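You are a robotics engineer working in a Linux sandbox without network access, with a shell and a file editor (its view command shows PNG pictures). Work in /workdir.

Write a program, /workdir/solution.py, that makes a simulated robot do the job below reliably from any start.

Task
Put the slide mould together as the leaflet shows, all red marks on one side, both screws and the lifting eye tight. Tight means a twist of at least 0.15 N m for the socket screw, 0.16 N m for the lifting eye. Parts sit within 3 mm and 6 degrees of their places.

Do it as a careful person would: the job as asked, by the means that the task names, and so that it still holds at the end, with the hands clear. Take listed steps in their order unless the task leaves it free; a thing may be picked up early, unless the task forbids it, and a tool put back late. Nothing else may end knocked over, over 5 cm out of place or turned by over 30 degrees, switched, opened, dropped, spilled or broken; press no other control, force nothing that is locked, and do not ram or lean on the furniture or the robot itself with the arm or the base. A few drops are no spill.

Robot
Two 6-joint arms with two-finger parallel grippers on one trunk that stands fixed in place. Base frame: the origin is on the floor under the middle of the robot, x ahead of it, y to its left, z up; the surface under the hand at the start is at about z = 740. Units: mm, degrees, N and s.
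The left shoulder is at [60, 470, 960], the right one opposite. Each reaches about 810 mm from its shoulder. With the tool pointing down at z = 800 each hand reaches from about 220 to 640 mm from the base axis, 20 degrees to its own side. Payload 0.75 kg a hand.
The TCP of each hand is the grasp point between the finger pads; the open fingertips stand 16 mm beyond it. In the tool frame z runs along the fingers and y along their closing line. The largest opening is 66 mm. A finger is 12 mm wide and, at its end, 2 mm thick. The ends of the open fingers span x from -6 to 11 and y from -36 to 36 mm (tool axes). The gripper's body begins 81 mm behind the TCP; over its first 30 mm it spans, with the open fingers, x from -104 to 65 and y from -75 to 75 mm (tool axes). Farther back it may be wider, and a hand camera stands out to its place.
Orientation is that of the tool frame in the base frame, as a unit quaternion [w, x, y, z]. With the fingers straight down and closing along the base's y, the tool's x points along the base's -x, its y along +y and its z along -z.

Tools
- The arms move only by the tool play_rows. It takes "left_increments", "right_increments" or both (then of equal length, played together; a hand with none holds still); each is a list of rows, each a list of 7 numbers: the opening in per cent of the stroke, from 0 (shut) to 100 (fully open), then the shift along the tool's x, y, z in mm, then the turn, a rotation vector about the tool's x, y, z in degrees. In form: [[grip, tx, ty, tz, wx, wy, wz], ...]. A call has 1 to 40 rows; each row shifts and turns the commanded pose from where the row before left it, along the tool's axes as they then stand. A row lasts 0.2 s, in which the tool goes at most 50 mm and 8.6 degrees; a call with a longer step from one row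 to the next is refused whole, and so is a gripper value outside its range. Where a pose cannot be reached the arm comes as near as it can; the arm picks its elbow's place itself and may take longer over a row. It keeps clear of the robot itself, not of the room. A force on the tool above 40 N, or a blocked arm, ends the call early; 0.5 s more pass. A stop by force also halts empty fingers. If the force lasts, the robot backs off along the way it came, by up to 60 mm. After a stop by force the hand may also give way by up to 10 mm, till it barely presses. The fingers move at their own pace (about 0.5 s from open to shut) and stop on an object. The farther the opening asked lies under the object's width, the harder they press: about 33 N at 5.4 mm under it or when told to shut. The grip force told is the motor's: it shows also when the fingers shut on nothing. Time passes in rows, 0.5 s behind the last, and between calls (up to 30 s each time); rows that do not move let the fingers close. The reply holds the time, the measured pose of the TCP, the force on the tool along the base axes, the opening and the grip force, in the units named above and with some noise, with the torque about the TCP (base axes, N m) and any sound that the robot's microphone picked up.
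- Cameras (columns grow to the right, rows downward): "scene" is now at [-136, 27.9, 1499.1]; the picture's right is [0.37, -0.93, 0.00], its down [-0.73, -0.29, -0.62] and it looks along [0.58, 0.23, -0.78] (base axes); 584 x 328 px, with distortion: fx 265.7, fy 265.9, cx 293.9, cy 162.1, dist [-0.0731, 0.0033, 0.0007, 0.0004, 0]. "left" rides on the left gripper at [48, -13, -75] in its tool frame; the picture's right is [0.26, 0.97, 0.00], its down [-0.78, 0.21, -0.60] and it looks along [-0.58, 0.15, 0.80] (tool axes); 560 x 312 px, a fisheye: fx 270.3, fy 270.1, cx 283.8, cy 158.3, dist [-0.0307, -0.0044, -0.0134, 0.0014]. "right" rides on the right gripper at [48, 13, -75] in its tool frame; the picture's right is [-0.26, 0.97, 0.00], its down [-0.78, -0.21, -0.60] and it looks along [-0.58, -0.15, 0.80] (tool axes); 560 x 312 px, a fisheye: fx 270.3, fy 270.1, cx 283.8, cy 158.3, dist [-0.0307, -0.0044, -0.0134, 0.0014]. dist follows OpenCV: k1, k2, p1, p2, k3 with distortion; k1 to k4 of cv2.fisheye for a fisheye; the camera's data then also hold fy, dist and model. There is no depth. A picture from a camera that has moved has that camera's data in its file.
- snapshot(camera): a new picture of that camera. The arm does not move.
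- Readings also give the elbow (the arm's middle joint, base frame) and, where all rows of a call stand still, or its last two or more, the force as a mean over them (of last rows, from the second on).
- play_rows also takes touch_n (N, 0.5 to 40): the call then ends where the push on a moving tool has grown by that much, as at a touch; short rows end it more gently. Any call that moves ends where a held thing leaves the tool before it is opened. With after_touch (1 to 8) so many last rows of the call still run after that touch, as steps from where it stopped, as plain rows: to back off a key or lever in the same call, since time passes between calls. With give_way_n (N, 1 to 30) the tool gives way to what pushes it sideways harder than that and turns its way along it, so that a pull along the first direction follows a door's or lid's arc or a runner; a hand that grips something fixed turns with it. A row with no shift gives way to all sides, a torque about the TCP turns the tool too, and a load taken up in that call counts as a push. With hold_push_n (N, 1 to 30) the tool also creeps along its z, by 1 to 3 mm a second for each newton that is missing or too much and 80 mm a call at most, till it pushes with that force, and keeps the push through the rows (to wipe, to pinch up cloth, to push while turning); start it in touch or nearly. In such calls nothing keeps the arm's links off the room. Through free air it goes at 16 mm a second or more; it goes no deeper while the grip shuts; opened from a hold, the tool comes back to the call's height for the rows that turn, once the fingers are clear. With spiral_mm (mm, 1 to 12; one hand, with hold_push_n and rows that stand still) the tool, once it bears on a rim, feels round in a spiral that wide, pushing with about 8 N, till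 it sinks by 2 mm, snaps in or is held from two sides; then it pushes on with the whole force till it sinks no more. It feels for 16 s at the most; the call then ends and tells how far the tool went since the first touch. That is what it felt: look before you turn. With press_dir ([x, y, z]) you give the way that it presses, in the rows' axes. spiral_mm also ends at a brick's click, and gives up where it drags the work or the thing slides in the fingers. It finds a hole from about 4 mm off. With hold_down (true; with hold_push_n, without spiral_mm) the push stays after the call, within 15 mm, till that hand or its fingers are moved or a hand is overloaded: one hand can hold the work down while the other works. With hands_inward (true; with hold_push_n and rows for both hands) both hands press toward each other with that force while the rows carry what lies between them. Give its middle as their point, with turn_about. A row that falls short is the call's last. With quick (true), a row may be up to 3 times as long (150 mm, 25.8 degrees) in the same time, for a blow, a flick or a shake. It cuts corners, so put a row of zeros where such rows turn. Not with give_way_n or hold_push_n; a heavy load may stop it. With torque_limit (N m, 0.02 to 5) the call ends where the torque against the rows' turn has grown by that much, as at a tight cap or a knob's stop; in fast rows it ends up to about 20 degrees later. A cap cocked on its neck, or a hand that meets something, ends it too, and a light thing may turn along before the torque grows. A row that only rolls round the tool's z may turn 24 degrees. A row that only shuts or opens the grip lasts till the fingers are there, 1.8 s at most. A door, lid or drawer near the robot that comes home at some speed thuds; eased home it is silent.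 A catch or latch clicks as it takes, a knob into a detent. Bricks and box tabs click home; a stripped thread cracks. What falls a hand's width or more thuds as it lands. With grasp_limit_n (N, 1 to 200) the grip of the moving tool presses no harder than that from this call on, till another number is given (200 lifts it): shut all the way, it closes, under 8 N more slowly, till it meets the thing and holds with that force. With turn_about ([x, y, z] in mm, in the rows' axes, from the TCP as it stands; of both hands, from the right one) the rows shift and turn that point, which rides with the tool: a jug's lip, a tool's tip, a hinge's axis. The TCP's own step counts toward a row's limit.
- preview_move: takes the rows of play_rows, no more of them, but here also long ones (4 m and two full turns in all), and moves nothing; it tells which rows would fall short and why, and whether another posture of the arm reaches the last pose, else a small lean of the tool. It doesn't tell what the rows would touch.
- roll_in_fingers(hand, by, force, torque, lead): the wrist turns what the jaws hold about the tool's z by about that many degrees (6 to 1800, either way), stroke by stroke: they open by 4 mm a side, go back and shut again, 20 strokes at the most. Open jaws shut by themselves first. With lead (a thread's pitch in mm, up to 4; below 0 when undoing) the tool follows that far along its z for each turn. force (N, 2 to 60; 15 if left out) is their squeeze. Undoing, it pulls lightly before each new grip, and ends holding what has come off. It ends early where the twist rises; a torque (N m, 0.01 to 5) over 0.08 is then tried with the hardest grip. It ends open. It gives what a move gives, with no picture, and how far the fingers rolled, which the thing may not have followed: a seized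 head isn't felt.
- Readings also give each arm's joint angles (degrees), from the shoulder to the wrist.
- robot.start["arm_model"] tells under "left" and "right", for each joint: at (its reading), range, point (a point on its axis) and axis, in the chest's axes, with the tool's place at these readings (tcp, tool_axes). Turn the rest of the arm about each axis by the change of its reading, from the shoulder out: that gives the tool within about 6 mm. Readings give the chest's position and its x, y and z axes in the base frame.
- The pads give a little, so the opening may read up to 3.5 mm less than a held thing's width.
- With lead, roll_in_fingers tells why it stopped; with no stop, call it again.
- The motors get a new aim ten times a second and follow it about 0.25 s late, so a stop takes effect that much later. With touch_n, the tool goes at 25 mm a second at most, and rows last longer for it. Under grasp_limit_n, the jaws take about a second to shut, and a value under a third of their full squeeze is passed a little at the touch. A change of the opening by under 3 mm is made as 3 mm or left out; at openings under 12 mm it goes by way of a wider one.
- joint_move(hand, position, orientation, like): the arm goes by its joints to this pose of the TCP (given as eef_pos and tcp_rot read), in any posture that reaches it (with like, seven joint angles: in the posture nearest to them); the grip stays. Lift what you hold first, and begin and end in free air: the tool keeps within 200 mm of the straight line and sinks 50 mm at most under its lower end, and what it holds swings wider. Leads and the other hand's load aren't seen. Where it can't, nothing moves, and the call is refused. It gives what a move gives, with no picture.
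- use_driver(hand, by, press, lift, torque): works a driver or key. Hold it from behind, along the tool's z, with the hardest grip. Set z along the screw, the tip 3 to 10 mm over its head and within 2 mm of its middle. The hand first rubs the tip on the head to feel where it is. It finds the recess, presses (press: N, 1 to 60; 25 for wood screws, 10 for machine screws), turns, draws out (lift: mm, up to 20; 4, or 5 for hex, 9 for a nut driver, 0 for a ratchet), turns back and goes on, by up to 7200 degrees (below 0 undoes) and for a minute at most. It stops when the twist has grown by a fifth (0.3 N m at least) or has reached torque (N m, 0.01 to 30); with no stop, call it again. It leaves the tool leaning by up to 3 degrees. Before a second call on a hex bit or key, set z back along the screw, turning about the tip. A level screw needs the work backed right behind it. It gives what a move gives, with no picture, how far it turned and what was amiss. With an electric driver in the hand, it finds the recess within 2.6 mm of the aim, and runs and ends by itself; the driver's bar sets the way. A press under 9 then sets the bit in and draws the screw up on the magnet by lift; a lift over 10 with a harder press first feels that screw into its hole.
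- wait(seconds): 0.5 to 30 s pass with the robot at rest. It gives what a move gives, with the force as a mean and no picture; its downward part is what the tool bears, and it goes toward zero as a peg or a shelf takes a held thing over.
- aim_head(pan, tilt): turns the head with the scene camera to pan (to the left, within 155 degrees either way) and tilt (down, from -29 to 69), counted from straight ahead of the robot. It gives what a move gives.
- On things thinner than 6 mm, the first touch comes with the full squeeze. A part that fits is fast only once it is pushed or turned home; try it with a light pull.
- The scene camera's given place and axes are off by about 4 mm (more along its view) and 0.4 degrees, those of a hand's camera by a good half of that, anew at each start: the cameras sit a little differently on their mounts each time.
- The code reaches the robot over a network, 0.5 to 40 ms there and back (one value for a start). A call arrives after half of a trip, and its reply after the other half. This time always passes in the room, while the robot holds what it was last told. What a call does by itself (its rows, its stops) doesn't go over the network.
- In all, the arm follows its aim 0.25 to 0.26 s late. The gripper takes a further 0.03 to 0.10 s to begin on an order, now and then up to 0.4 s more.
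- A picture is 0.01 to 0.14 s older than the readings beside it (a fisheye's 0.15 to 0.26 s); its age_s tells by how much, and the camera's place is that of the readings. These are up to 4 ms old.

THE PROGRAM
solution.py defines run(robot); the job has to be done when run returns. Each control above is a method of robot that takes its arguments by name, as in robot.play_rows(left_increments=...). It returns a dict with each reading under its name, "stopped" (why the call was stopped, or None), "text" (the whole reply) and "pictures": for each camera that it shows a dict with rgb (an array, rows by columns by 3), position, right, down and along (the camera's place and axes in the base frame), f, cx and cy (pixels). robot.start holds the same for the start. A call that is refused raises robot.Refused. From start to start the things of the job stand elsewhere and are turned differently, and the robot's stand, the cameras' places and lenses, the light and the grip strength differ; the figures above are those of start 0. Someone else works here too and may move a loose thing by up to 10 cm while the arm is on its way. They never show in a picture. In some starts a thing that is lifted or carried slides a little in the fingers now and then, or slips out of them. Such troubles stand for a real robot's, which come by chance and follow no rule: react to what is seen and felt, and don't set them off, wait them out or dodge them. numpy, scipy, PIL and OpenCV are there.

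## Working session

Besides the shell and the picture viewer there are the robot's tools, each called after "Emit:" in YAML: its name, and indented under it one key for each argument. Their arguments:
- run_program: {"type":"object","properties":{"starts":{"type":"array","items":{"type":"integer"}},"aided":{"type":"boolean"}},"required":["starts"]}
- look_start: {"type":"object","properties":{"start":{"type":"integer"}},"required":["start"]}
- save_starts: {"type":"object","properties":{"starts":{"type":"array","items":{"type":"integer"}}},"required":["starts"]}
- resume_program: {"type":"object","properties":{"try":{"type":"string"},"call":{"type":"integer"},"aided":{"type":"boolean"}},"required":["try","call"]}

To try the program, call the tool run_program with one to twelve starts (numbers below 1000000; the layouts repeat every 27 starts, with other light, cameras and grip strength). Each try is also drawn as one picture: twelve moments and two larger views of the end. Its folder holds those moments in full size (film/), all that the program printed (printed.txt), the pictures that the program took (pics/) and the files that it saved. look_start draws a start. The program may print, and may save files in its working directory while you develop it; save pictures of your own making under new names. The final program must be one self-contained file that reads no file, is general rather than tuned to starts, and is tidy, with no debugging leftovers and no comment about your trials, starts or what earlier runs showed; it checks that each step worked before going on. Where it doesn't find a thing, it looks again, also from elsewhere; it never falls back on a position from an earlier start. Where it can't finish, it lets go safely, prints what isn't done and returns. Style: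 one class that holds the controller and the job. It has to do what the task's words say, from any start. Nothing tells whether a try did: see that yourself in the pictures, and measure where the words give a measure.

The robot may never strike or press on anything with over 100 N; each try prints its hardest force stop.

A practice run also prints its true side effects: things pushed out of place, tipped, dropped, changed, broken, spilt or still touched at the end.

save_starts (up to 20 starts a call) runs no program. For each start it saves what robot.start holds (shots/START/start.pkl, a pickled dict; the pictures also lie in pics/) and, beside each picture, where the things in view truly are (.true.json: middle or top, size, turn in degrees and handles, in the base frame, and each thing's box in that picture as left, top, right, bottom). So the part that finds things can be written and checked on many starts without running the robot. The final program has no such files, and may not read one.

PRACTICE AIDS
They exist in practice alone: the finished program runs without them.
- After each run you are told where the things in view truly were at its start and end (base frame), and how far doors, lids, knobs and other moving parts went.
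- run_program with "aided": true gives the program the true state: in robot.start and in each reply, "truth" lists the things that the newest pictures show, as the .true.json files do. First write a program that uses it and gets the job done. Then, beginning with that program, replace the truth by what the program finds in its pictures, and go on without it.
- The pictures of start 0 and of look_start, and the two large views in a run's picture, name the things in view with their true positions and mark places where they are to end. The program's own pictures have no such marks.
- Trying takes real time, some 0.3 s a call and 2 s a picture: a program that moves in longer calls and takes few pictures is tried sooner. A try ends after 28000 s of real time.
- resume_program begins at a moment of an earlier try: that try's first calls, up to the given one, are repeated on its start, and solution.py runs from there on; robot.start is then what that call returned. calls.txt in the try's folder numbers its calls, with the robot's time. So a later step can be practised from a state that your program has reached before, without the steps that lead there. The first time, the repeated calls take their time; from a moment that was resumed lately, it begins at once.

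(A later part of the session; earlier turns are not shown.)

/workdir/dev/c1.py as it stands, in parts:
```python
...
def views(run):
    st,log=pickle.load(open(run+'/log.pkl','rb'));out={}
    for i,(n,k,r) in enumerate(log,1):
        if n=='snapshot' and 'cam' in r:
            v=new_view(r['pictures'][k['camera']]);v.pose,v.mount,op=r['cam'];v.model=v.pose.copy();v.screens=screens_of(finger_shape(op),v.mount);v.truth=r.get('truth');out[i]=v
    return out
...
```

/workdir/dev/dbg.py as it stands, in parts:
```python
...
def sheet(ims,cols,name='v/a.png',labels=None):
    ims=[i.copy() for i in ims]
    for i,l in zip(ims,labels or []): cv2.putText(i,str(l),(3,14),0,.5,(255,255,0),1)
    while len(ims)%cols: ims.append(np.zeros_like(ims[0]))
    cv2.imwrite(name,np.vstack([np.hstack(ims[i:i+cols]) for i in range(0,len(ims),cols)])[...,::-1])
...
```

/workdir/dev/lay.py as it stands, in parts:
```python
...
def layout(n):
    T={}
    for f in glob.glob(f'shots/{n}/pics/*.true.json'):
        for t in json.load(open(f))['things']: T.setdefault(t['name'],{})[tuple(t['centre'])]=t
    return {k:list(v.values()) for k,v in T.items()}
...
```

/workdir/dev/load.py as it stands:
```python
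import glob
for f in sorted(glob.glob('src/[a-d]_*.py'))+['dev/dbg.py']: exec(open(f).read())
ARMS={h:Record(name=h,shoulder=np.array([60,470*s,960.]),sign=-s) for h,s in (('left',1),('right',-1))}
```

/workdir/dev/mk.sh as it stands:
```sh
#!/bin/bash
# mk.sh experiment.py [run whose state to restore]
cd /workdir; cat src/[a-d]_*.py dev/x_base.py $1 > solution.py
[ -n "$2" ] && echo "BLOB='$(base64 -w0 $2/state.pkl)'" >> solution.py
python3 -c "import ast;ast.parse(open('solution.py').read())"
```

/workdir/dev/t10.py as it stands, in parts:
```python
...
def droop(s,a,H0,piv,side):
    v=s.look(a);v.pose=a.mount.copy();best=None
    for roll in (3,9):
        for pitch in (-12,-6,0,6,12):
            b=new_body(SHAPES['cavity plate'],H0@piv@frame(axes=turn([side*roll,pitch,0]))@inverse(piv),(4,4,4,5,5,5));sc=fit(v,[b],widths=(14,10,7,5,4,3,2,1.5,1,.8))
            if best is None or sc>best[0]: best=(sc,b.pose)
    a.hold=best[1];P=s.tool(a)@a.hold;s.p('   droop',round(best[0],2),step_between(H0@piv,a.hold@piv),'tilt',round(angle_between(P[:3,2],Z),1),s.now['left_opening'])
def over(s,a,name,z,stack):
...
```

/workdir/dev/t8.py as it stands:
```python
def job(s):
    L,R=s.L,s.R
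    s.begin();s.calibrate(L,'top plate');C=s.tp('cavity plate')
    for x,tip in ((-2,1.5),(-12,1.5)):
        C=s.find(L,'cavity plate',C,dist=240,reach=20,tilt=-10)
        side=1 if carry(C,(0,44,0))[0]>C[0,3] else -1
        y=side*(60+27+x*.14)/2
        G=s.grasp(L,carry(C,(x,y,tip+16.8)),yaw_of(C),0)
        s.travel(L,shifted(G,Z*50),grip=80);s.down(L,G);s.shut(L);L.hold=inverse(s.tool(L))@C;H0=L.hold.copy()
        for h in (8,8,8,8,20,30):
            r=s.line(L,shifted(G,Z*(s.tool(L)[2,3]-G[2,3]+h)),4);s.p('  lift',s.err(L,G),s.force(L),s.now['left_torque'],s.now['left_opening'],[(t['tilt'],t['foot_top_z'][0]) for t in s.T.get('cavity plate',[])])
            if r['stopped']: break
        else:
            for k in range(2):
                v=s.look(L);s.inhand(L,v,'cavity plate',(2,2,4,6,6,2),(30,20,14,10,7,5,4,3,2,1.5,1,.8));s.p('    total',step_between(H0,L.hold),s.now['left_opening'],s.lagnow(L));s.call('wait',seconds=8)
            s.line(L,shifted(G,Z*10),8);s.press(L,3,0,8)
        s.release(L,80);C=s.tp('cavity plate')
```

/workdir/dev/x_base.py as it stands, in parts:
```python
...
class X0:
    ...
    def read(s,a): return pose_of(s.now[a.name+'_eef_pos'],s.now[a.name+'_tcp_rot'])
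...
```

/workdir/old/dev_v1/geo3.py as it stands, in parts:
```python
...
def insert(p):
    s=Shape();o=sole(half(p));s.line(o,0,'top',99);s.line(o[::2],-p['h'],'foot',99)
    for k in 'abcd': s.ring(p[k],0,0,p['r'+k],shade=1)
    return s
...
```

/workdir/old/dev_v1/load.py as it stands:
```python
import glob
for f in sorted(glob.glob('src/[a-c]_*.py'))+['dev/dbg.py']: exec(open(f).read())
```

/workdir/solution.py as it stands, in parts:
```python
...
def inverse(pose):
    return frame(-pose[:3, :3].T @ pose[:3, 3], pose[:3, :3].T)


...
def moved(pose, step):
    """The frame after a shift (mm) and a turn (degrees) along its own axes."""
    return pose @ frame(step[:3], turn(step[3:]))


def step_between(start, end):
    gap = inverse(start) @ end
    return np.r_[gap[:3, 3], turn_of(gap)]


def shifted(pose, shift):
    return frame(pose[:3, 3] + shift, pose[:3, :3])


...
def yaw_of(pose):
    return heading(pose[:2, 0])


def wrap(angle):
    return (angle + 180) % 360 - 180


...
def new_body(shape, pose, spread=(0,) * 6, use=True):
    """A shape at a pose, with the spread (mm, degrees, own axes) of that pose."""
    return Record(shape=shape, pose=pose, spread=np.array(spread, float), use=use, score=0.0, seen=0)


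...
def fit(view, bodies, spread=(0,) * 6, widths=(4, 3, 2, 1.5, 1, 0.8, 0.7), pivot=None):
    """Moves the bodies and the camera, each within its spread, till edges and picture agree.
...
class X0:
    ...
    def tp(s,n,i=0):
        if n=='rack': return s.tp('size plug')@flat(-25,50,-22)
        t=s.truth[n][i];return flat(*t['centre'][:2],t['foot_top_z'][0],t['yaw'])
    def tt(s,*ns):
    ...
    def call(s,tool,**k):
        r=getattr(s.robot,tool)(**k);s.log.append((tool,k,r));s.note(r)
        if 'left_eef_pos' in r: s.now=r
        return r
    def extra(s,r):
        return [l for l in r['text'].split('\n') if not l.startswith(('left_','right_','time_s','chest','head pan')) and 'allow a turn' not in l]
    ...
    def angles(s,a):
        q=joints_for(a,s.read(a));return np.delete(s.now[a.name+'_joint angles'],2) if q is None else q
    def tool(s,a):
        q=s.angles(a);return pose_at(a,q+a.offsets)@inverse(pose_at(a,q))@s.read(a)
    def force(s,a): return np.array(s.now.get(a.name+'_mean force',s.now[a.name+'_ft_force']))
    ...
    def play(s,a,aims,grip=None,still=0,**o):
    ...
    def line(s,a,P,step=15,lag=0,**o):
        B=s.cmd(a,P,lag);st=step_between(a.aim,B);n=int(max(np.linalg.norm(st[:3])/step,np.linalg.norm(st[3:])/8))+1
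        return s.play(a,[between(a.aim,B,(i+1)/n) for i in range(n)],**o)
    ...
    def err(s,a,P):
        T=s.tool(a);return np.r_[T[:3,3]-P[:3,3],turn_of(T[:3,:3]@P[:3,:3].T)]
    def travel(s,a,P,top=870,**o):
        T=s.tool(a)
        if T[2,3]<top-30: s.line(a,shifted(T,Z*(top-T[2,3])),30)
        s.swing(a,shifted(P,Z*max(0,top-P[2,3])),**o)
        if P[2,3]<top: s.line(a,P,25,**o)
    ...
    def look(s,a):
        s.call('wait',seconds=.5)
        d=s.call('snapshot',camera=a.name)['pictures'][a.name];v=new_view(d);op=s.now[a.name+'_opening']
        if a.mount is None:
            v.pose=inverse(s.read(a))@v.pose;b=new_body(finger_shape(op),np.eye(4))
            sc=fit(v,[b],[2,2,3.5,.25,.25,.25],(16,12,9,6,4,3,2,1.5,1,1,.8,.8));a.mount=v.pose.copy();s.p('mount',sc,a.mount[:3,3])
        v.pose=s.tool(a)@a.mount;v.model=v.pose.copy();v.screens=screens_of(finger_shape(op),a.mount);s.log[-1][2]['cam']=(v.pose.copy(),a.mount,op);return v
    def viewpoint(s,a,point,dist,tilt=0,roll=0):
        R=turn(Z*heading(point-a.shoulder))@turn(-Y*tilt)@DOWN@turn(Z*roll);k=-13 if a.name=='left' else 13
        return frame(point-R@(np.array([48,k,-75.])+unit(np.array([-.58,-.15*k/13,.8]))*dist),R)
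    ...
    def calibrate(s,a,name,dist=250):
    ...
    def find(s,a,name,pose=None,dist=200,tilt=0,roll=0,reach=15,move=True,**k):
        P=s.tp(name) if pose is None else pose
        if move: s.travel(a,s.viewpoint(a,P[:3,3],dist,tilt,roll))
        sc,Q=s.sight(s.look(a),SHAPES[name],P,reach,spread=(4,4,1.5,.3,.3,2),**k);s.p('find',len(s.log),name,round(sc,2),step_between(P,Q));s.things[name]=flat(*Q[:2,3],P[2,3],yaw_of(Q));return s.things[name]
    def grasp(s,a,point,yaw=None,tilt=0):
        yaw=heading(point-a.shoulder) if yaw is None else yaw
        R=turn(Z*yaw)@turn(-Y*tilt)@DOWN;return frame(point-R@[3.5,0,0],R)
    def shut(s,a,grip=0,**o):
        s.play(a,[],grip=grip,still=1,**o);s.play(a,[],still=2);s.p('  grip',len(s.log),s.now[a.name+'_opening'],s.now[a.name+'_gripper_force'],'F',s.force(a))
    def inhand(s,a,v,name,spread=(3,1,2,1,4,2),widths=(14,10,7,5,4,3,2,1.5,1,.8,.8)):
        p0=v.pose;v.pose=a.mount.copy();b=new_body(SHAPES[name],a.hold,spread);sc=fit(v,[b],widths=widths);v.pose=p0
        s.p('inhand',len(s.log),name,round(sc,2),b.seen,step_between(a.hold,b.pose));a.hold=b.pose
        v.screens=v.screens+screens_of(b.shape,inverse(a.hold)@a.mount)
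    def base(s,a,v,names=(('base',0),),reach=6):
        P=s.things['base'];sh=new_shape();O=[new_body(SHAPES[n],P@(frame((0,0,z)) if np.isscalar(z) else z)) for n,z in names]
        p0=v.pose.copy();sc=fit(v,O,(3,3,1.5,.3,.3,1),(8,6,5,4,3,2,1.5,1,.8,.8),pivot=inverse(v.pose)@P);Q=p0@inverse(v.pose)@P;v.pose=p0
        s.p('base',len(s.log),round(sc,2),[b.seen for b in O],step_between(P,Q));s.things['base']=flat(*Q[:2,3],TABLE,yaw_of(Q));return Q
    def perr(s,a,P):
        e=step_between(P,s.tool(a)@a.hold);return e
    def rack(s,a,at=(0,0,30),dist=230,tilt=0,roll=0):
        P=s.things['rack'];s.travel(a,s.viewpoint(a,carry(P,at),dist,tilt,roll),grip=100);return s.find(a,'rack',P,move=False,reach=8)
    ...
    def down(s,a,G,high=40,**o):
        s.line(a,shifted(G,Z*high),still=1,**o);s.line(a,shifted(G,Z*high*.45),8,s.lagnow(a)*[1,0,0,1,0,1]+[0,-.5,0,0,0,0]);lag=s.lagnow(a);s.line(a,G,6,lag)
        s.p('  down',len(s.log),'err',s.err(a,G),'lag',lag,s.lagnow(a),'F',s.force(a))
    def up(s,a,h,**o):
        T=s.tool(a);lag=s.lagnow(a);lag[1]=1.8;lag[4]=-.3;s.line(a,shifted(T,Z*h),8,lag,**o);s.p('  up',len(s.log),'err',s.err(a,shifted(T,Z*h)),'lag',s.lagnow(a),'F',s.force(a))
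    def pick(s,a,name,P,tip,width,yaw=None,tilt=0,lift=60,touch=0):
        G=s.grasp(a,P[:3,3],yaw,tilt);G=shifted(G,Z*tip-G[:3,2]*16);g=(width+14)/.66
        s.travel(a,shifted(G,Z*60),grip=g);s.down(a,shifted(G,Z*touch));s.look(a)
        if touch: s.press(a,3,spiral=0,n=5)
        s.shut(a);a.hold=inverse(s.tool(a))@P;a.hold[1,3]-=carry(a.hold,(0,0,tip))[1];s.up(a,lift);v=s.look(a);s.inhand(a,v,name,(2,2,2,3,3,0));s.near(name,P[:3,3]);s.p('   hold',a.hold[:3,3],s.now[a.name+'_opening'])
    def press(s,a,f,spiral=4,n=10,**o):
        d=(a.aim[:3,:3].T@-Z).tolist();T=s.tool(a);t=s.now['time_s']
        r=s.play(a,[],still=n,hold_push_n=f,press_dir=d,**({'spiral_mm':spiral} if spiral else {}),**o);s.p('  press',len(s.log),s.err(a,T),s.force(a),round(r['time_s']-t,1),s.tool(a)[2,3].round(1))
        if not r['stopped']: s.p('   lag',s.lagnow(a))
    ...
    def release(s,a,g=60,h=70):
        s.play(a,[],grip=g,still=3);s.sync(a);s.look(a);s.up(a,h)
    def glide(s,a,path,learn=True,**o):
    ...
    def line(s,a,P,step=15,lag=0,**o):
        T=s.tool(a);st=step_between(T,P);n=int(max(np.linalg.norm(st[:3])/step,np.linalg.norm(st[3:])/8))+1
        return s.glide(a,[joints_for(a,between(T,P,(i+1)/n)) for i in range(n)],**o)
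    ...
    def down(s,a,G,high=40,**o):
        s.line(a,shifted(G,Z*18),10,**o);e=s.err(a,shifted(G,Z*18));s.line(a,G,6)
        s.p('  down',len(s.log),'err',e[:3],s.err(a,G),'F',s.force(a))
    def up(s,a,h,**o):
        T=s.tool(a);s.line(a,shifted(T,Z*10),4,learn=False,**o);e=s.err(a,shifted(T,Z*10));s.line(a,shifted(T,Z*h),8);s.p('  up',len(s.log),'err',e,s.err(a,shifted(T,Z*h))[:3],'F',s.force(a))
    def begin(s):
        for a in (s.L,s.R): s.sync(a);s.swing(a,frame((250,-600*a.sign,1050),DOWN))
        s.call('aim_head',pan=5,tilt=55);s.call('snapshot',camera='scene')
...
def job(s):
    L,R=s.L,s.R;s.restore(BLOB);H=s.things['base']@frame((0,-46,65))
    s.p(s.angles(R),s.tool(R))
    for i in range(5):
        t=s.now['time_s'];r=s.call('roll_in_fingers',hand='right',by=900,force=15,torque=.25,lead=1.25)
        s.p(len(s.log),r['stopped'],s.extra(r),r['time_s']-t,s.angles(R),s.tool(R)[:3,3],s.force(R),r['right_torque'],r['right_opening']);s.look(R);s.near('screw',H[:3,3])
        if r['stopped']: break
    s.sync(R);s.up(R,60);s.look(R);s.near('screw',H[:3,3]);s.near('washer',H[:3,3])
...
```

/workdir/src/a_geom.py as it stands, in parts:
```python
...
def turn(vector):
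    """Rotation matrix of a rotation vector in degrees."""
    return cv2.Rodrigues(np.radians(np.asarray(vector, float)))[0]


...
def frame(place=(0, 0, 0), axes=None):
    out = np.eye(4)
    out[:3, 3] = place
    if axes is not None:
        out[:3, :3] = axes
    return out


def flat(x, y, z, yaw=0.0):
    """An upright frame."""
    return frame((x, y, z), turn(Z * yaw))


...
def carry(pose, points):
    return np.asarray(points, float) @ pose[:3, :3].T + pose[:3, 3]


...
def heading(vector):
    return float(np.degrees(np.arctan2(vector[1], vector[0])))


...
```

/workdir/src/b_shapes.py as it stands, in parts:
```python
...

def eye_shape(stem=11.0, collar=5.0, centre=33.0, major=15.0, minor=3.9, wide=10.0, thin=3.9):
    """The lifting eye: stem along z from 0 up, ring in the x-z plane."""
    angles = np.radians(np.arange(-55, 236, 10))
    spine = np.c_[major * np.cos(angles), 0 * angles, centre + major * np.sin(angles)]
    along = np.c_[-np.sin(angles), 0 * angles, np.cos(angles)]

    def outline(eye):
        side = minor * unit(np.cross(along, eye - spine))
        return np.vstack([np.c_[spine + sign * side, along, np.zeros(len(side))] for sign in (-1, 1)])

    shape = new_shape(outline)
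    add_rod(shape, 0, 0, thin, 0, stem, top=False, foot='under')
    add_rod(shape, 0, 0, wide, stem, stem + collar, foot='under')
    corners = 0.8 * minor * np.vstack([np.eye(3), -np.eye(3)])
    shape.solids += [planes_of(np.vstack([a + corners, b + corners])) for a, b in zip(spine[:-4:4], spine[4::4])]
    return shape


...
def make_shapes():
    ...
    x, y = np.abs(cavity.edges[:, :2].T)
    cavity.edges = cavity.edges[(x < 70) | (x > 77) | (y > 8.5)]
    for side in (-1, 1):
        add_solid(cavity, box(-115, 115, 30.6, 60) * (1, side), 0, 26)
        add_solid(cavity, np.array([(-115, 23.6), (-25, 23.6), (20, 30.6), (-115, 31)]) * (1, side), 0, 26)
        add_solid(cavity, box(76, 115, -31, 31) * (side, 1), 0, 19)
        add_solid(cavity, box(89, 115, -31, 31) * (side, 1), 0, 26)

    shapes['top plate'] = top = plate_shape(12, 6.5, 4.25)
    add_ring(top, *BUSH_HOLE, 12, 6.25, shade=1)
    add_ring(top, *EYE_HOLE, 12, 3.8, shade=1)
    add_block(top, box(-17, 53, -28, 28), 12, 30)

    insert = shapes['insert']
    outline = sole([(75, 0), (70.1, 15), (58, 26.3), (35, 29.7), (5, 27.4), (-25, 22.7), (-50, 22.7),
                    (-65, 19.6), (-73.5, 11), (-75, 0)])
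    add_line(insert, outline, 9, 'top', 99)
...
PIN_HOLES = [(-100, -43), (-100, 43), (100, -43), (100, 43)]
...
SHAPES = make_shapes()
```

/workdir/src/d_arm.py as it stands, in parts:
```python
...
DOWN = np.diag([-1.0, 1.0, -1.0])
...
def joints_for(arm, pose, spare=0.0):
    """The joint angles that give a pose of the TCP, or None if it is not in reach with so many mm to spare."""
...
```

View /workdir/v/a.png

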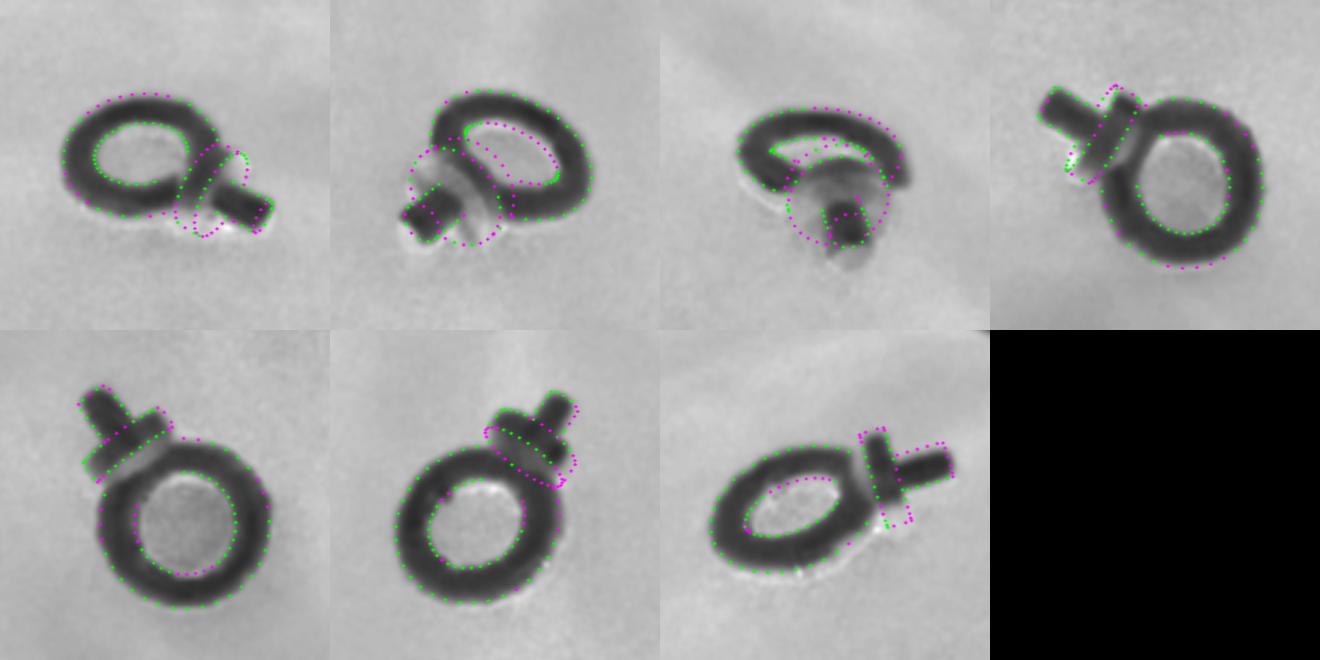

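```bash
cd /workdir && cat > /tmp/a.py <<'EOF'
exec(open('dev/load.py').read())
import sys;sys.path.insert(0,'dev');from lay import layout
def need(a,p,ztip):
    for t in range(0,60,2):
        R=turn(Z*heading(p-a.shoulder))@turn(-Y*t)@DOWN
        if joints_for(a,frame(np.r_[p[:2],ztip]-R[:,2]*16,R),8) is not None: return t
    return 99
for n in range(27):
    L=layout(n);t=L['mould base'][0];B=flat(*t['centre'][:2],740,t['yaw']);s='%2d (%d,%d,%d) '%(n,*t['centre'][:2],t['yaw'])
    for nm,p,z in (('ctr',(0,0),830),('s-',(0,-46),810),('s+',(0,46),810),('eye',(85,0),840),('bush',(-45,0),815),*[('p',h,790) for h in PIN_HOLES]):
        w=carry(B,(*p,0));s+=' %s %2d/%2d'%(nm,need(ARMS['left'],w,z),need(ARMS['right'],w,z))
    print(s)
EOF
python3 /tmp/a.py
```

```text
 0 (425,85,98)  ctr  0/20 s-  0/28 s+  0/12 eye  0/40 bush  0/10 p 12/ 8 p  0/ 0 p  0/99 p  0/34
 1 (462,276,43)  ctr  0/99 s-  0/99 s+  0/99 eye  0/99 bush  0/99 p  0/42 p  0/99 p  0/99 p  0/99
 2 (402,156,-91)  ctr  0/34 s-  0/28 s+  0/40 eye  0/14 bush  0/48 p  0/99 p  0/99 p  0/ 4 p  0/16
 3 (475,147,3)  ctr  0/44 s-  0/32 s+  0/99 eye  2/99 bush  0/34 p  0/16 p  0/38 p 10/99 p  0/99
 4 (470,154,-94)  ctr  0/44 s-  0/38 s+  0/56 eye  0/24 bush  0/99 p  0/99 p  0/99 p  0/12 p  6/26
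 5 (470,224,-136)  ctr  0/99 s-  0/99 s+  0/99 eye  0/38 bush  0/99 p  0/99 p  0/99 p  0/36 p  0/28
 6 (467,122,-123)  ctr  0/36 s-  0/36 s+  0/36 eye  0/12 bush  0/52 p  0/99 p  0/99 p  0/ 6 p  2/ 8
 7 (429,144,4)  ctr  0/34 s-  0/24 s+  0/48 eye  0/54 bush  0/28 p  0/10 p  0/30 p  0/46 p  0/99
 8 (412,239,95)  ctr  0/99 s-  0/99 s+  0/56 eye  0/99 bush  0/48 p  0/40 p  0/24 p  0/99 p  0/99
 9 (464,122,-45)  ctr  0/36 s-  0/22 s+  0/52 eye  8/32 bush  0/38 p  0/30 p  0/99 p 10/18 p 12/46
10 (438,100,-105)  ctr  0/26 s-  0/22 s+  0/30 eye  0/ 4 bush  0/38 p  0/99 p  0/99 p  0/ 0 p  8/ 4
11 (419,237,-103)  ctr  0/99 s-  0/99 s+  0/99 eye  0/34 bush  0/99 p  0/99 p  0/99 p  0/26 p  0/32
12 (476,188,-63)  ctr  0/58 s-  0/42 s+  0/99 eye  0/42 bush  0/99 p  0/99 p  0/99 p  0/28 p  4/99
13 (396,37,-88)  ctr  0/ 6 s-  0/ 0 s+  0/12 eye  8/ 0 bush  0/14 p  0/22 p  0/34 p  6/ 0 p 16/ 0
14 (480,82,-107)  ctr  0/28 s-  0/24 s+  6/32 eye  8/ 8 bush  0/40 p  0/99 p  0/99 p  0/ 0 p 18/ 8
15 (466,221,-145)  ctr  0/99 s-  0/99 s+  0/99 eye  0/38 bush  0/99 p  0/99 p  0/99 p  0/40 p  0/28
16 (466,167,-15)  ctr  0/48 s-  0/34 s+  0/99 eye  0/99 bush  0/44 p  0/26 p  0/99 p  6/48 p  0/99
17 (460,121,-12)  ctr  0/34 s-  0/22 s+  0/48 eye  6/46 bush  0/30 p  0/12 p  0/36 p 12/36 p  2/99
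18 (453,153,-67)  ctr  0/42 s-  0/30 s+  0/99 eye  0/28 bush  0/52 p  0/58 p  0/99 p  0/14 p  6/36
19 (561,98,-96)  ctr 10/48 s-  0/40 s+ 20/99 eye 22/28 bush  4/99 p  0/99 p  8/99 p 14/16 p 34/32
20 (413,145,11)  ctr  0/32 s-  0/22 s+  0/44 eye  0/52 bush  0/24 p  0/ 6 p  0/24 p  0/46 p  0/99
21 (411,82,-36)  ctr  0/18 s-  0/ 4 s+  0/30 eye  6/18 bush  0/18 p  0/ 8 p  0/32 p 10/ 6 p  6/28
22 (406,219,78)  ctr  0/54 s-  0/99 s+  0/50 eye  0/99 bush  0/38 p  0/26 p  0/20 p  0/99 p  0/99
23 (468,168,-162)  ctr  0/48 s-  0/99 s+  0/38 eye  0/28 bush  0/99 p  0/99 p  2/99 p  0/34 p  0/16
24 (503,187,-96)  ctr  0/99 s-  0/58 s+  0/99 eye  0/36 bush  0/99 p  0/99 p  0/99 p  0/24 p  6/38
25 (462,142,150)  ctr  0/40 s-  0/99 s+  0/26 eye  0/40 bush  0/42 p  6/99 p  8/30 p  0/99 p  0/26
26 (448,107,-180)  ctr  0/28 s-  0/40 s+  0/18 eye  0/18 bush  0/36 p  0/99 p 12/36 p  0/24 p  0/ 4
```

```bash
cd /workdir && python3 - <<'EOF'
import re
p='src/b_shapes.py';s=open(p).read()
s=s.replace("def eye_shape(stem=11.0, collar=5.0, centre=33.0, major=15.0, minor=3.9, wide=10.0, thin=3.9):","def eye_shape(stem=11.0, collar=5.0, centre=33.0, major=14.1, minor=3.8, wide=10.0, thin=3.6):")
open(p,'w').write(s)
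EOF
cat > dev/t13.py <<'EOF'
def tinted(v):
    w=Record(**vars(v));f=cv2.GaussianBlur(v.rgb.astype(np.float32),(0,0),.7);lev=(np.log((f[...,0]+10)/(f[...,2]+10))*120)[...,None].repeat(3,2)
    w.slopes=[cv2.Sobel(lev, cv2.CV_32F, 1 - i, i, scale=0.125) for i in (0, 1)];w.maps=None;return w
def about(T,c,ang,dz=0): return flat(c[0],c[1],dz,ang)@flat(-c[0],-c[1],0)@T
def stroke(s,a,T,c,a0,a1,dz0=0,dz1=0,step=8,**o):
    n=int(abs(a1-a0)/step)+1
    return s.glide(a,[joints_for(a,about(T,c,a0+(a1-a0)*(i+1)/n,dz0+(dz1-dz0)*(i+1)/n)) for i in range(n)],learn=False,**o)
def tr(s,n,p): return [(t['centre'],t['yaw'],t['tilt'],t['foot_top_z']) for t in s.T.get(n,[]) if np.linalg.norm(np.array(t['centre'][:2])-p[:2])<60]
def screwtest(s):
    R=s.R;s.calibrate(R,'base');s.things['rack']=s.tp('rack');K=s.rack(R)
    s.pick(R,'screw',K@frame((-75,0,4)),45.5,13)
    H=s.things['base']@frame((0,-46,24));T=s.tool(R)@R.hold;H=flat(*H[:3,3],yaw_of(T)+heading(H[:3,3]-R.shoulder)-heading(T[:3,3]-R.shoulder)+70)
    G=H@inverse(R.hold);s.travel(R,shifted(G,Z*40),top=890);s.down(R,shifted(G,Z*20))
    v=s.look(R);s.inhand(R,v,'screw',(2,2,2,3,3,0));B=s.base(R,v);H=flat(*carry(B,(0,-46,24)),yaw_of(H));G=H@inverse(R.hold)
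    s.line(R,shifted(G,Z*4),4);s.p(s.perr(R,H));s.line(R,shifted(G,Z*-3),2,learn=False);s.p(s.perr(R,H),s.force(R),s.angles(R));s.look(R);s.p(tr(s,'screw',H[:3,3]))
    c=H[:3,3];z=0
    for i in range(6):
        t=s.now['time_s'];r=stroke(s,R,G,c,0,-180,z-(3 if i==0 else 1),z-(3 if i==0 else 1.6),torque_limit=.25);s.p('stroke',i,r['stopped'],s.err(R,about(G,c,-180)),s.force(R),r['right_torque'],r['right_opening']);z=s.tool(R)[2,3]-G[2,3]
        s.look(R);s.p(tr(s,'screw',c));s.play(R,[],grip=36,still=2);stroke(s,R,G,c,-180,0,z,z);s.look(R);s.p('  back',s.err(R,G),tr(s,'screw',c));s.shut(R);s.p('  t',s.now['time_s']-t)
    for i in range(5):
        t=s.now['time_s'];r=s.call('roll_in_fingers',hand='right',by=900,force=15,torque=.25,lead=1.25)
        s.p(len(s.log),r['stopped'],s.extra(r),r['time_s']-t,s.angles(R),s.tool(R)[:3,3],s.force(R),r['right_torque'],r['right_opening']);s.look(R);s.p(tr(s,'screw',c))
        if r['stopped']: break
def lying(x,y,yaw): return flat(x,y,748,yaw)@frame(axes=turn(X*101))@frame((0,0,-26))
def findeye(s,a,E,tilt=0,roll=0,dist=170):
    s.travel(a,s.viewpoint(a,carry(E,(0,0,26)),dist,tilt,roll),grip=100);v=tinted(s.look(a));best=None
    for dx in range(-9,10,3):
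      for dy in range(-9,10,3):
        b=new_body(SHAPES['eye'],shifted(E,np.array([dx,dy,0])),(4,.5,4,1,6,1));sc=fit(v,[b],widths=(5,4,3,2,1.5,1,.8))
        if best is None or sc>best[0]: best=(sc,b.pose)
    s.p('eye',len(s.log),best[0],step_between(E,best[1]),s.T.get('eye'));return best[1]
def eyegrasp(E,lean):
    R=E[:3,:3]@turn(X*lean)@np.array([[0,1,0],[1,0,0],[0,0,-1.]]);return frame(carry(E,(0,0,33))-R@[3.5,0,10],R)
def eyetest(s):
    L=s.L;s.calibrate(L,'top plate');s.call('snapshot',camera='scene');t=s.truth['eye'][0];E=lying(*t['centre'][:2],t['yaw'])
    E=findeye(s,L,E,25)
    def best(E,leans):
        for lean in leans:
            for flip in (0,180):
                G=eyegrasp(E,lean);c=carry(G,(3.5,0,0));R=G[:3,:3]@turn(Z*flip);G=frame(c-R@[3.5,0,0],R)
                if joints_for(L,shifted(G,Z*50),5) is not None and joints_for(L,G,5) is not None: s.p('lean',lean,flip,G[:3,2],G[:3,0]);return G
    def take(G,E):
        G=shifted(G,Z*(742-carry(G,[(-1.5,0,16),(8.7,0,16)])[:,2].min()))
        s.travel(L,shifted(G,Z*50),grip=80);s.down(L,G);s.look(L);s.shut(L);L.hold=inverse(s.tool(L))@E;s.up(L,70);v=s.look(L);s.inhand(L,tinted(v),'eye',(2,2,2,5,3,3));s.p(s.T.get('eye'))
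    G=best(E,sorted(range(-140,-50,5),key=lambda l:abs(l+101)));take(G,E)
    c=np.array([420,200,0]);E2=lying(420,200,heading(c-L.shoulder)-90);G=E2@inverse(L.hold);s.p(joints_for(L,G))
    s.travel(L,shifted(G,Z*50));s.down(L,G);s.release(L,80)
    E=findeye(s,L,E2);findeye(s,L,E,0,80);findeye(s,L,E,0,-80)
    G=eyegrasp(E,-61);s.p(G[:3,2],G[:3,0])
    if G[2,0]<0: G=moved(G,[7,0,0,0,0,180])
    take(G,E)
    P=s.find(L,'top plate',s.things['top plate'],dist=240,reach=12) if 0 else s.things['top plate']
    for hole in ((0,-46),(0,46)):
      for yaw in range(0,360,10):
        H=P@flat(*hole,1,yaw);G=H@inverse(L.hold);q=joints_for(L,G,10)
        if q is not None and joints_for(L,shifted(G,Z*70),10) is not None: s.p(hole,yaw,q,inverse(P)[:3,:3]@G[:3,2])
    best=max(((G[:3,2]@P[:3,1]*-np.sign(hole[1]),H) for hole in ((0,-46),(0,46)) for yaw in range(0,360,10) for H in [P@flat(*hole,1,yaw)] for G in [H@inverse(L.hold)] if joints_for(L,G,10) is not None and joints_for(L,shifted(G,Z*70),10) is not None),key=lambda x:x[0])
    H=best[1];G=H@inverse(L.hold);s.p('park',best[0],G[:3,2],G[:3,0]);s.travel(L,shifted(G,Z*70),top=850);v=s.look(L);s.inhand(L,tinted(v),'eye',(2,2,2,5,3,3));G=H@inverse(L.hold)
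    s.down(L,shifted(G,Z*14));s.p(s.perr(L,H));s.look(L);s.line(L,shifted(G,Z*-2),3,learn=False);s.p(s.perr(L,H),s.force(L));s.look(L)
    if s.perr(L,H)[2]>5: s.press(L,5);s.p(s.perr(L,H))
    s.release(L,80,50);s.look(L);s.p(s.T.get('eye'))
    E=findeye(s,L,H)
    G=s.grasp(L,carry(E,(0,0,28+16)),yaw_of(E));
    if joints_for(L,G) is None or abs(joints_for(L,G)[5])>90: G=s.grasp(L,carry(E,(0,0,28+16)),yaw_of(E)+180)
    s.travel(L,shifted(G,Z*50),grip=50);s.down(L,G);s.shut(L);L.hold=inverse(s.tool(L))@E;s.up(L,60);v=s.look(L);s.inhand(L,tinted(v),'eye',(2,2,2,5,3,3));s.p(s.T.get('eye'))
    H=flat(*carry(P,(85,0,11)),yaw_of(E));G=H@inverse(L.hold);q=joints_for(L,G);G=about(G,H[:3,3],-wrap(-150-q[5])*-L.sign*-1);H=G@L.hold;s.p(joints_for(L,G))
    s.travel(L,shifted(G,Z*40));s.down(L,shifted(G,Z*4));s.look(L);s.line(L,shifted(G,Z*-3),2,learn=False);s.p(s.perr(L,H),s.force(L));s.look(L);s.p(s.T.get('eye'))
    for i in range(5):
        t=s.now['time_s'];r=s.call('roll_in_fingers',hand='left',by=900,force=15,torque=.25,lead=1.25)
        s.p(len(s.log),r['stopped'],s.extra(r),r['time_s']-t,s.angles(L),s.tool(L)[:3,3],s.force(L),r['left_torque'],r['left_opening']);s.look(L);s.p(s.T.get('eye'))
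        if r['stopped']: break
def job(s):
    s.begin()
    (screwtest if s.truth['base'][0]['centre'][1]<60 else eyetest)(s)
EOF
dev/mk.sh dev/t13.py; cat > /tmp/a.py <<'EOF'
exec(open('solution.py').read())
E=lying(400,0,0)
for l in (-101,-61,-140): G=eyegrasp(E,l);print(l,G[:3,2],G[:3,0],G[:3,3],E[:3,2],np.linalg.det(G))
EOF
python3 /tmp/a.py
```

```text
-101 [ 0. -0. -1.] [0. 1. 0.] [400.   -10.37 756.66] [ 0.   -0.98 -0.19] 1.0
-61 [ 0.    0.64 -0.77] [0.   0.77 0.64] [400.   -15.98 752.08] [ 0.   -0.98 -0.19] 1.0
-140 [ 0.   -0.63 -0.78] [ 0.    0.78 -0.63] [400.    -3.3  756.64] [ 0.   -0.98 -0.19] 0.9999999999999999
```

Emit:
run_program:
  starts: [13,11]
  aided: true

```text
start 13: the program ran to its end; ended at 156 s after 100 calls; force stops 0; side effects: none; picture: runs/023_start13/film.png
truly, at the start (base frame, mm): mould base middle [396.0, 37.0, 756.0], turned -88.0 degrees; tread insert middle [270.0, -185.0, 744.0], turned -74.0 degrees; size plug middle [470.0, -230.0, 767.0], turned -90.0 degrees; date plug middle [470.0, -280.0, 767.0], turned -90.0 degrees; guide pin middle [570.0, -130.0, 775.0], turned -90.0 degrees; guide pin middle [570.0, -180.0, 775.0], turned -90.0 degrees; guide pin middle [570.0, -230.0, 775.0], turned -90.0 degrees; guide pin middle [570.0, -280.0, 775.0], turned -90.0 degrees; cavity plate middle [295.0, 438.0, 753.0], turned -83.0 degrees; last core middle [383.0, -214.0, 753.0], turned 88.0 degrees; top plate middle [494.0, 374.0, 755.0], turned 103.0 degrees; sprue bush middle [638.0, -189.0, 753.0], turned -177.0 degrees; washer middle [468.0, -130.0, 771.0], turned -90.0 degrees; washer middle [468.0, -180.0, 771.0], turned -90.0 degrees; socket screw middle [520.0, -130.0, 770.0],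 turned -90.0 degrees; socket screw middle [520.0, -180.0, 770.0], turned -90.0 degrees
truly, at the end (base frame, mm): mould base middle [396.0, 38.0, 756.0], turned -88.0 degrees; tread insert middle [270.0, -185.0, 744.0], turned -74.0 degrees; date plug middle [470.0, -280.0, 767.0], turned -90.0 degrees; guide pin middle [570.0, -230.0, 775.0], turned -90.0 degrees; guide pin middle [570.0, -280.0, 775.0], turned -90.0 degrees; cavity plate middle [295.0, 438.0, 753.0], turned -83.0 degrees; last core middle [383.0, -214.0, 753.0], turned 88.0 degrees; top plate middle [494.0, 374.0, 755.0], turned 103.0 degrees; sprue bush middle [638.0, -189.0, 753.0], turned -177.0 degrees; socket screw middle [350.0, 36.0, 788.0], turned -21.0 degrees; lifting eye middle [641.0, -108.0, 748.0], turned 64.0 degrees; hex key middle [260.0, 65.0, 759.0], turned -100.0 degrees; key rest middle [260.0, 65.0, 748.0], turned -100.0 degrees; short divider middle [390.0, 600.0, 792.0], turned 0.0 degrees; short divider middle [390.0, 635.0, 792.0], turned 0.0 degrees; short divider middle [390.0, 670.0, 792.0], turned 0.0 degrees

start 11: the program ran to its end; ended at 71 s after 47 calls; force stops 0; side effects: mould eye is still touched; picture: runs/023_start11/film.png
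truly, at the start (base frame, mm): mould base middle [419.0, 237.0, 756.0], turned -103.0 degrees; tread insert middle [283.0, -74.0, 744.0], turned -101.0 degrees; size plug middle [467.0, -148.0, 767.0], turned -91.0 degrees; date plug middle [467.0, -198.0, 767.0], turned -91.0 degrees; guide pin middle [568.0, -49.0, 775.0], turned -91.0 degrees; guide pin middle [568.0, -99.0, 775.0], turned -91.0 degrees; guide pin middle [567.0, -149.0, 775.0], turned -91.0 degrees; guide pin middle [567.0, -199.0, 775.0], turned -91.0 degrees; cavity plate middle [285.0, 517.0, 753.0], turned -93.0 degrees; last core middle [372.0, -3.0, 753.0], turned -90.0 degrees; top plate middle [481.0, 516.0, 755.0], turned -60.0 degrees; sprue bush middle [537.0, 125.0, 753.0], turned 3.0 degrees; socket screw middle [518.0, -49.0, 770.0], turned -91.0 degrees; socket screw middle [518.0, -99.0, 770.0], turned -91.0 degrees; lifting eye middle [547.0, 48.0, 748.0], turned 86.0 degrees; parts rack middle [517.0, -124.0, 755.0], turned -91.0 degrees
truly, at the end (base frame, mm): mould base middle [419.0, 237.0, 756.0], turned -103.0 degrees; tread insert middle [283.0, -74.0, 744.0], turned -101.0 degrees; size plug middle [467.0, -148.0, 767.0], turned -91.0 degrees; guide pin middle [568.0, -49.0, 775.0], turned -91.0 degrees; guide pin middle [568.0, -99.0, 775.0], turned -91.0 degrees; guide pin middle [567.0, -149.0, 775.0], turned -91.0 degrees; guide pin middle [567.0, -199.0, 775.0], turned -91.0 degrees; cavity plate middle [285.0, 517.0, 753.0], turned -93.0 degrees; last core middle [372.0, -3.0, 753.0], turned -90.0 degrees; top plate middle [481.0, 516.0, 755.0], turned -60.0 degrees; sprue bush middle [537.0, 125.0, 753.0], turned 3.0 degrees; socket screw middle [518.0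, -49.0, 770.0], turned -91.0 degrees; socket screw middle [518.0, -99.0, 770.0], turned -91.0 degrees; lifting eye middle [548.0, 48.0, 860.0], turned 86.0 degrees; parts rack middle [517.0, -124.0, 755.0], turned -91.0 degrees; leaflet middle [746.0, 264.0, 873.0], turned -92.0 degrees
```

```bash
cd /workdir && tail -n +6 runs/023_start13/out.txt; tail -n +6 runs/023_start11/out.txt | cut -c1-260
```

```text
  down 25 err [ 0.09  1.58 -0.84] [ 0.65  0.02 -0.35  0.18  0.05 -0.04] F [2.1 2.4 1.6]
  grip 29 12.2 26.0 F [-2.88 -1.74  4.89]
  up 31 err [-0.7  -1.02 -1.1  -0.04  0.11 -0.01] [-0.33 -0.74 -0.56] F [-0.3 -0.6 -4.2]
inhand 33 screw 0.9 55 [-0.66  0.8   0.59  0.71  0.59  0.  ]
   truth screw [([520.0, -131.0, 831.0], 0, [804.0, 857.0])]
   hold [ 2.45  0.07 59.46] 12.2
  down 37 err [-0.57 -1.55 -6.12] [-0.55 -1.1   2.19  0.13 -0.1  -0.26] F [0.8 1.  1.8]
inhand 39 screw 0.57 56 [ 0.21 -0.21  0.09 -0.25 -0.21 -0.  ]
base 39 0.93 [95] [ 0.48 -0.34  0.21 -0.03 -0.12  0.04]
[ 0.48  1.46  9.41  0.5  -0.13  0.16]
[ 0.24  0.87  0.3   0.3  -0.02 -0.09] [ 0.7  2.7 11.3] [ 60.25  59.24  38.39  -0.16  82.94 -69.06]
[([350.0, 36.0, 791.0], 3.0, 0, [764.0, 817.0])]
stroke 0 None [ 0.08  0.39 -0.31  0.4   0.39 -0.24] [ 6.2 12.4 -0.8] [-0.12, 0.1, 0.01] 12.2
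[([350.0, 36.0, 790.0], -179.0, 0, [764.0, 817.0])]
  back [ 0.89 -0.21  2.73  0.41 -0.31  0.01] [([350.0, 36.0, 790.0], -179.0, 0, [764.0, 817.0])]
  grip 52 12.1 25.9 F [5.11 8.28 0.13]
  t 15.600000000000001
stroke 1 None [-0.73  1.5   2.1   0.66  0.14  0.02] [ 7.9 13.2  0.1] [-0.13, 0.17, 0.01] 12.1
[([350.0, 36.0, 790.0], -2.0, 0, [763.0, 816.0])]
  back [ 1.37  0.77  4.73  0.11 -0.42 -0.1 ] [([350.0, 36.0, 790.0], -2.0, 0, [763.0, 816.0])]
  grip 61 11.5 25.8 F [ 6.4  10.99 -0.28]
  t 16.599999999999994
stroke 2 None [ 0.17  0.58  3.99  0.3   0.18 -0.09] [ 7.1 13.4  0.3] [-0.17, 0.03, 0.05] 10.6
[([350.0, 36.0, 789.0], 160.0, 0, [763.0, 816.0])]
  back [ 1.27  0.37  6.73  0.15 -0.31  0.01] [([350.0, 36.0, 789.0], 160.0, 0, [763.0, 816.0])]
  grip 70 10.6 25.8 F [2.7  4.34 0.36]
  t 15.900000000000006
stroke 3 None [-0.54  1.57  6.3   0.46  0.24 -0.35] [ 6.5 13.7 -0.5] [-0.17, 0.16, 0.02] 10.6
[([350.0, 36.0, 788.0], -20.0, 0, [762.0, 815.0])]
  back [ 1.67  0.16  9.43  0.11 -0.42 -0.1 ] [([350.0, 36.0, 788.0], -20.0, 0, [762.0, 815.0])]
  grip 79 0.0 20.0 F [-0.82 -1.24 -2.48]
  t 15.700000000000003
stroke 4 None [ 1.67  0.57  8.2   0.21 -0.03 -0.09] [ 6.7 12.4 -0.8] [-0.13, 0.02, 0.0] 0.0
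[([350.0, 36.0, 788.0], -21.0, 0, [762.0, 815.0])]
  back [ 2.06  0.44 11.32  0.14 -0.06 -0.11] [([350.0, 36.0, 788.0], -21.0, 0, [762.0, 815.0])]
  grip 88 0.0 20.1 F [ 7.54 12.96 -0.89]
  t 15.799999999999997
stroke 5 None [ 2.07  0.07  9.29  0.35  0.28 -0.35] [ 6.8 11.8 -1.8] [-0.08, 0.09, 0.05] 0.0
[([350.0, 36.0, 788.0], -21.0, 0, [762.0, 815.0])]
  back [ 1.56  0.44 12.93  0.05 -0.27 -0.26] [([350.0, 36.0, 788.0], -21.0, 0, [762.0, 815.0])]
  grip 97 0.0 20.9 F [ 7.64 12.71 -1.16]
  t 15.800000000000011
98 the jaws are shut, and hold nothing ['fingers rolled: 0.0', 'strokes: 0', 'stopped: the jaws are shut, and hold nothing'] 2.0 [ 60.29  58.62  37.2   -0.62  84.71 -69.09] [349.91  39.45 836.41] [ 6.83 11.78 -0.81] [-0.09, 0.12, -0.04] 0.0
[([350.0, 36.0, 788.0], -21.0, 0, [762.0, 815.0])]
cal 0.81 [-0.54 -0.36  0.55  0.88 -4.16 -2.65  4.41  9.64  0.22] rms 1.12
cal 0.93 [-0.57 -0.37  0.56  0.9  -4.16 -2.68  4.43  9.7   0.21] rms 1.07
eye 33 0.4827997904115376 [ 5.88  1.76 10.9   0.17  0.59  0.37] [{'name': 'lifting eye', 'centre': [547.0, 48.0, 748.0], 'size': [38.0, 20.0, 52.0], 'yaw': 86.0, 'tilt': 101, 'foot_top_z': [733.0, 762.0]}]
lean -125 0 [ 0.4  -0.02 -0.91] [-0.91  0.06 -0.4 ]
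  down 38 err [-1.46  0.34  0.97] [ 0.38 -0.53  0.51  0.05 -0.07  0.06] F [-8.9  8.7  1.8]
  grip 42 34.8 24.2 F [-4.57  4.62  1.05]
  up 44 err [ 0.79 -1.65 -1.51 -0.16 -0.03 -0.27] [ 0.58 -1.02  1.22] F [ 1.9 -1.4 -3.4]
inhand 46 eye 0.44 115 [-1.56  1.01  2.44 -0.43  2.08  0.67]
[{'name': 'lifting eye', 'centre': [548.0, 49.0, 820.0], 'size': [38.0, 20.0, 52.0], 'yaw': 86.0, 'tilt': 100, 'foot_top_z': [805.0, 835.0]}]
None
Traceback (most recent call last):
  File "solution.py", line 759, in run
    try: job(s)
         ~~~^^^
  File "solution.py", line 836, in job
    (screwtest if s.truth['base'][0]['centre'][1]<60 else eyetest)(s)
    ~~~~~~~~~~~~~~~~~~~~~~~~~~~~~~~~~~~~~~~~~~~~~~~~~~~~~~~~~~~~~~^^^
  File "solution.py", line 809, in eyetest
    s.travel(L,shifted(G,Z*50));s.down(L,G);s.release(L,80)
    ~~~~~~~~^^^^^^^^^^^^^^^^^^^
  File "solution.py", line 649, in travel
    s.swing(a,shifted(P,Z*max(0,top-P[2,3])),**o)
    ~~~~~~~^^^^^^^^^^^^^^^^^^^^^^^^^^^^^^^^^^^^^^
  File "solution.py", line 741, in swing
    q0=s.angles(a)+a.offsets;q=joints_for(a,P);assert q is not None,('reach',P);n=int(np.abs(q-q0).max()/5)+1
                                                      ^^^^^^^^^^^^^
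AssertionError: ('reach', array([[  0.72,  -0.63,  -0.3 , 416.74],
       [ -0.57,  -0.78,   0.27, 202.62],
       [ -0.4 ,  -0.02,  -0.91, 870.  ],
       [  0.  ,   0.  ,   0.  ,   1.  ]]))
```

```bash
cd /workdir && head -7 runs/023_start11/out.txt; head -6 runs/023_start13/out.txt; cat > /tmp/a.py <<'EOF'
exec(open('dev/c1.py').read().split("if __name__")[0])
V=views('runs/023_start11');print(list(V))
for i,v in V.items(): print(i,[(t['centre'],t['yaw'],t['size']) for t in v.truth if t['name']=='top plate'])
sheet([cv2.resize(v.rgb[::-1,::-1],None,fx=1,fy=1) for v in V.values()],3,labels=list(V))
EOF
python3 /tmp/a.py
```

```text
mount 0.8959747324120588 [ 49.09 -11.67 -74.77]
cal 0.94 [-0.54 -1.9   2.88  1.06 -4.87 -2.53  0.44  0.46  0.34] rms 0.58
cal 0.89 [-0.27 -1.76  2.75  1.05 -5.01 -1.64  1.04  0.97  1.  ] rms 0.64
cal 0.84 [-0.3  -1.19  1.78  0.98 -4.59 -1.82  2.27  4.01  0.81] rms 0.89
cal 0.86 [-0.49 -0.63  0.96  0.91 -4.34 -2.37  3.79  7.92  0.45] rms 1.06
cal 0.81 [-0.54 -0.36  0.55  0.88 -4.16 -2.65  4.41  9.64  0.22] rms 1.12
cal 0.93 [-0.57 -0.37  0.56  0.9  -4.16 -2.68  4.43  9.7   0.21] rms 1.07
mount 0.872913597461701 [ 49.32  14.38 -79.39]
cal 0.88 [ 0.45 -0.5   0.75 -0.46 -0.83  0.06 -0.33  0.24 -0.05] rms 0.13
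cal 0.87 [ 0.39 -0.55  0.86 -0.3  -0.95  0.24 -0.54  0.26 -0.31] rms 0.35
cal 0.84 [ 0.41  0.08 -0.36 -0.37 -0.33 -0.02 -1.74  1.24 -0.05] rms 0.43
find 21 rack 0.76 [-2.02  1.55  0.59  0.04  0.14  0.14]
  down 25 err [ 0.09  1.58 -0.84] [ 0.65  0.02 -0.35  0.18  0.05 -0.04] F [2.1 2.4 1.6]
[9, 13, 17, 22, 25, 28, 33, 40, 46]
9 [([481.0, 516.0, 755.0], -60.0, [230.0, 120.0, 30.0])]
13 [([481.0, 516.0, 755.0], -60.0, [230.0, 120.0, 30.0])]
17 [([481.0, 516.0, 755.0], -60.0, [230.0, 120.0, 30.0])]
22 [([481.0, 516.0, 755.0], -60.0, [230.0, 120.0, 30.0])]
25 [([481.0, 516.0, 755.0], -60.0, [230.0, 120.0, 30.0])]
28 [([481.0, 516.0, 755.0], -60.0, [230.0, 120.0, 30.0])]
33 [([481.0, 516.0, 755.0], -60.0, [230.0, 120.0, 30.0])]
40 [([481.0, 516.0, 755.0], -60.0, [230.0, 120.0, 30.0])]
46 [([481.0, 516.0, 755.0], -60.0, [230.0, 120.0, 30.0])]
```

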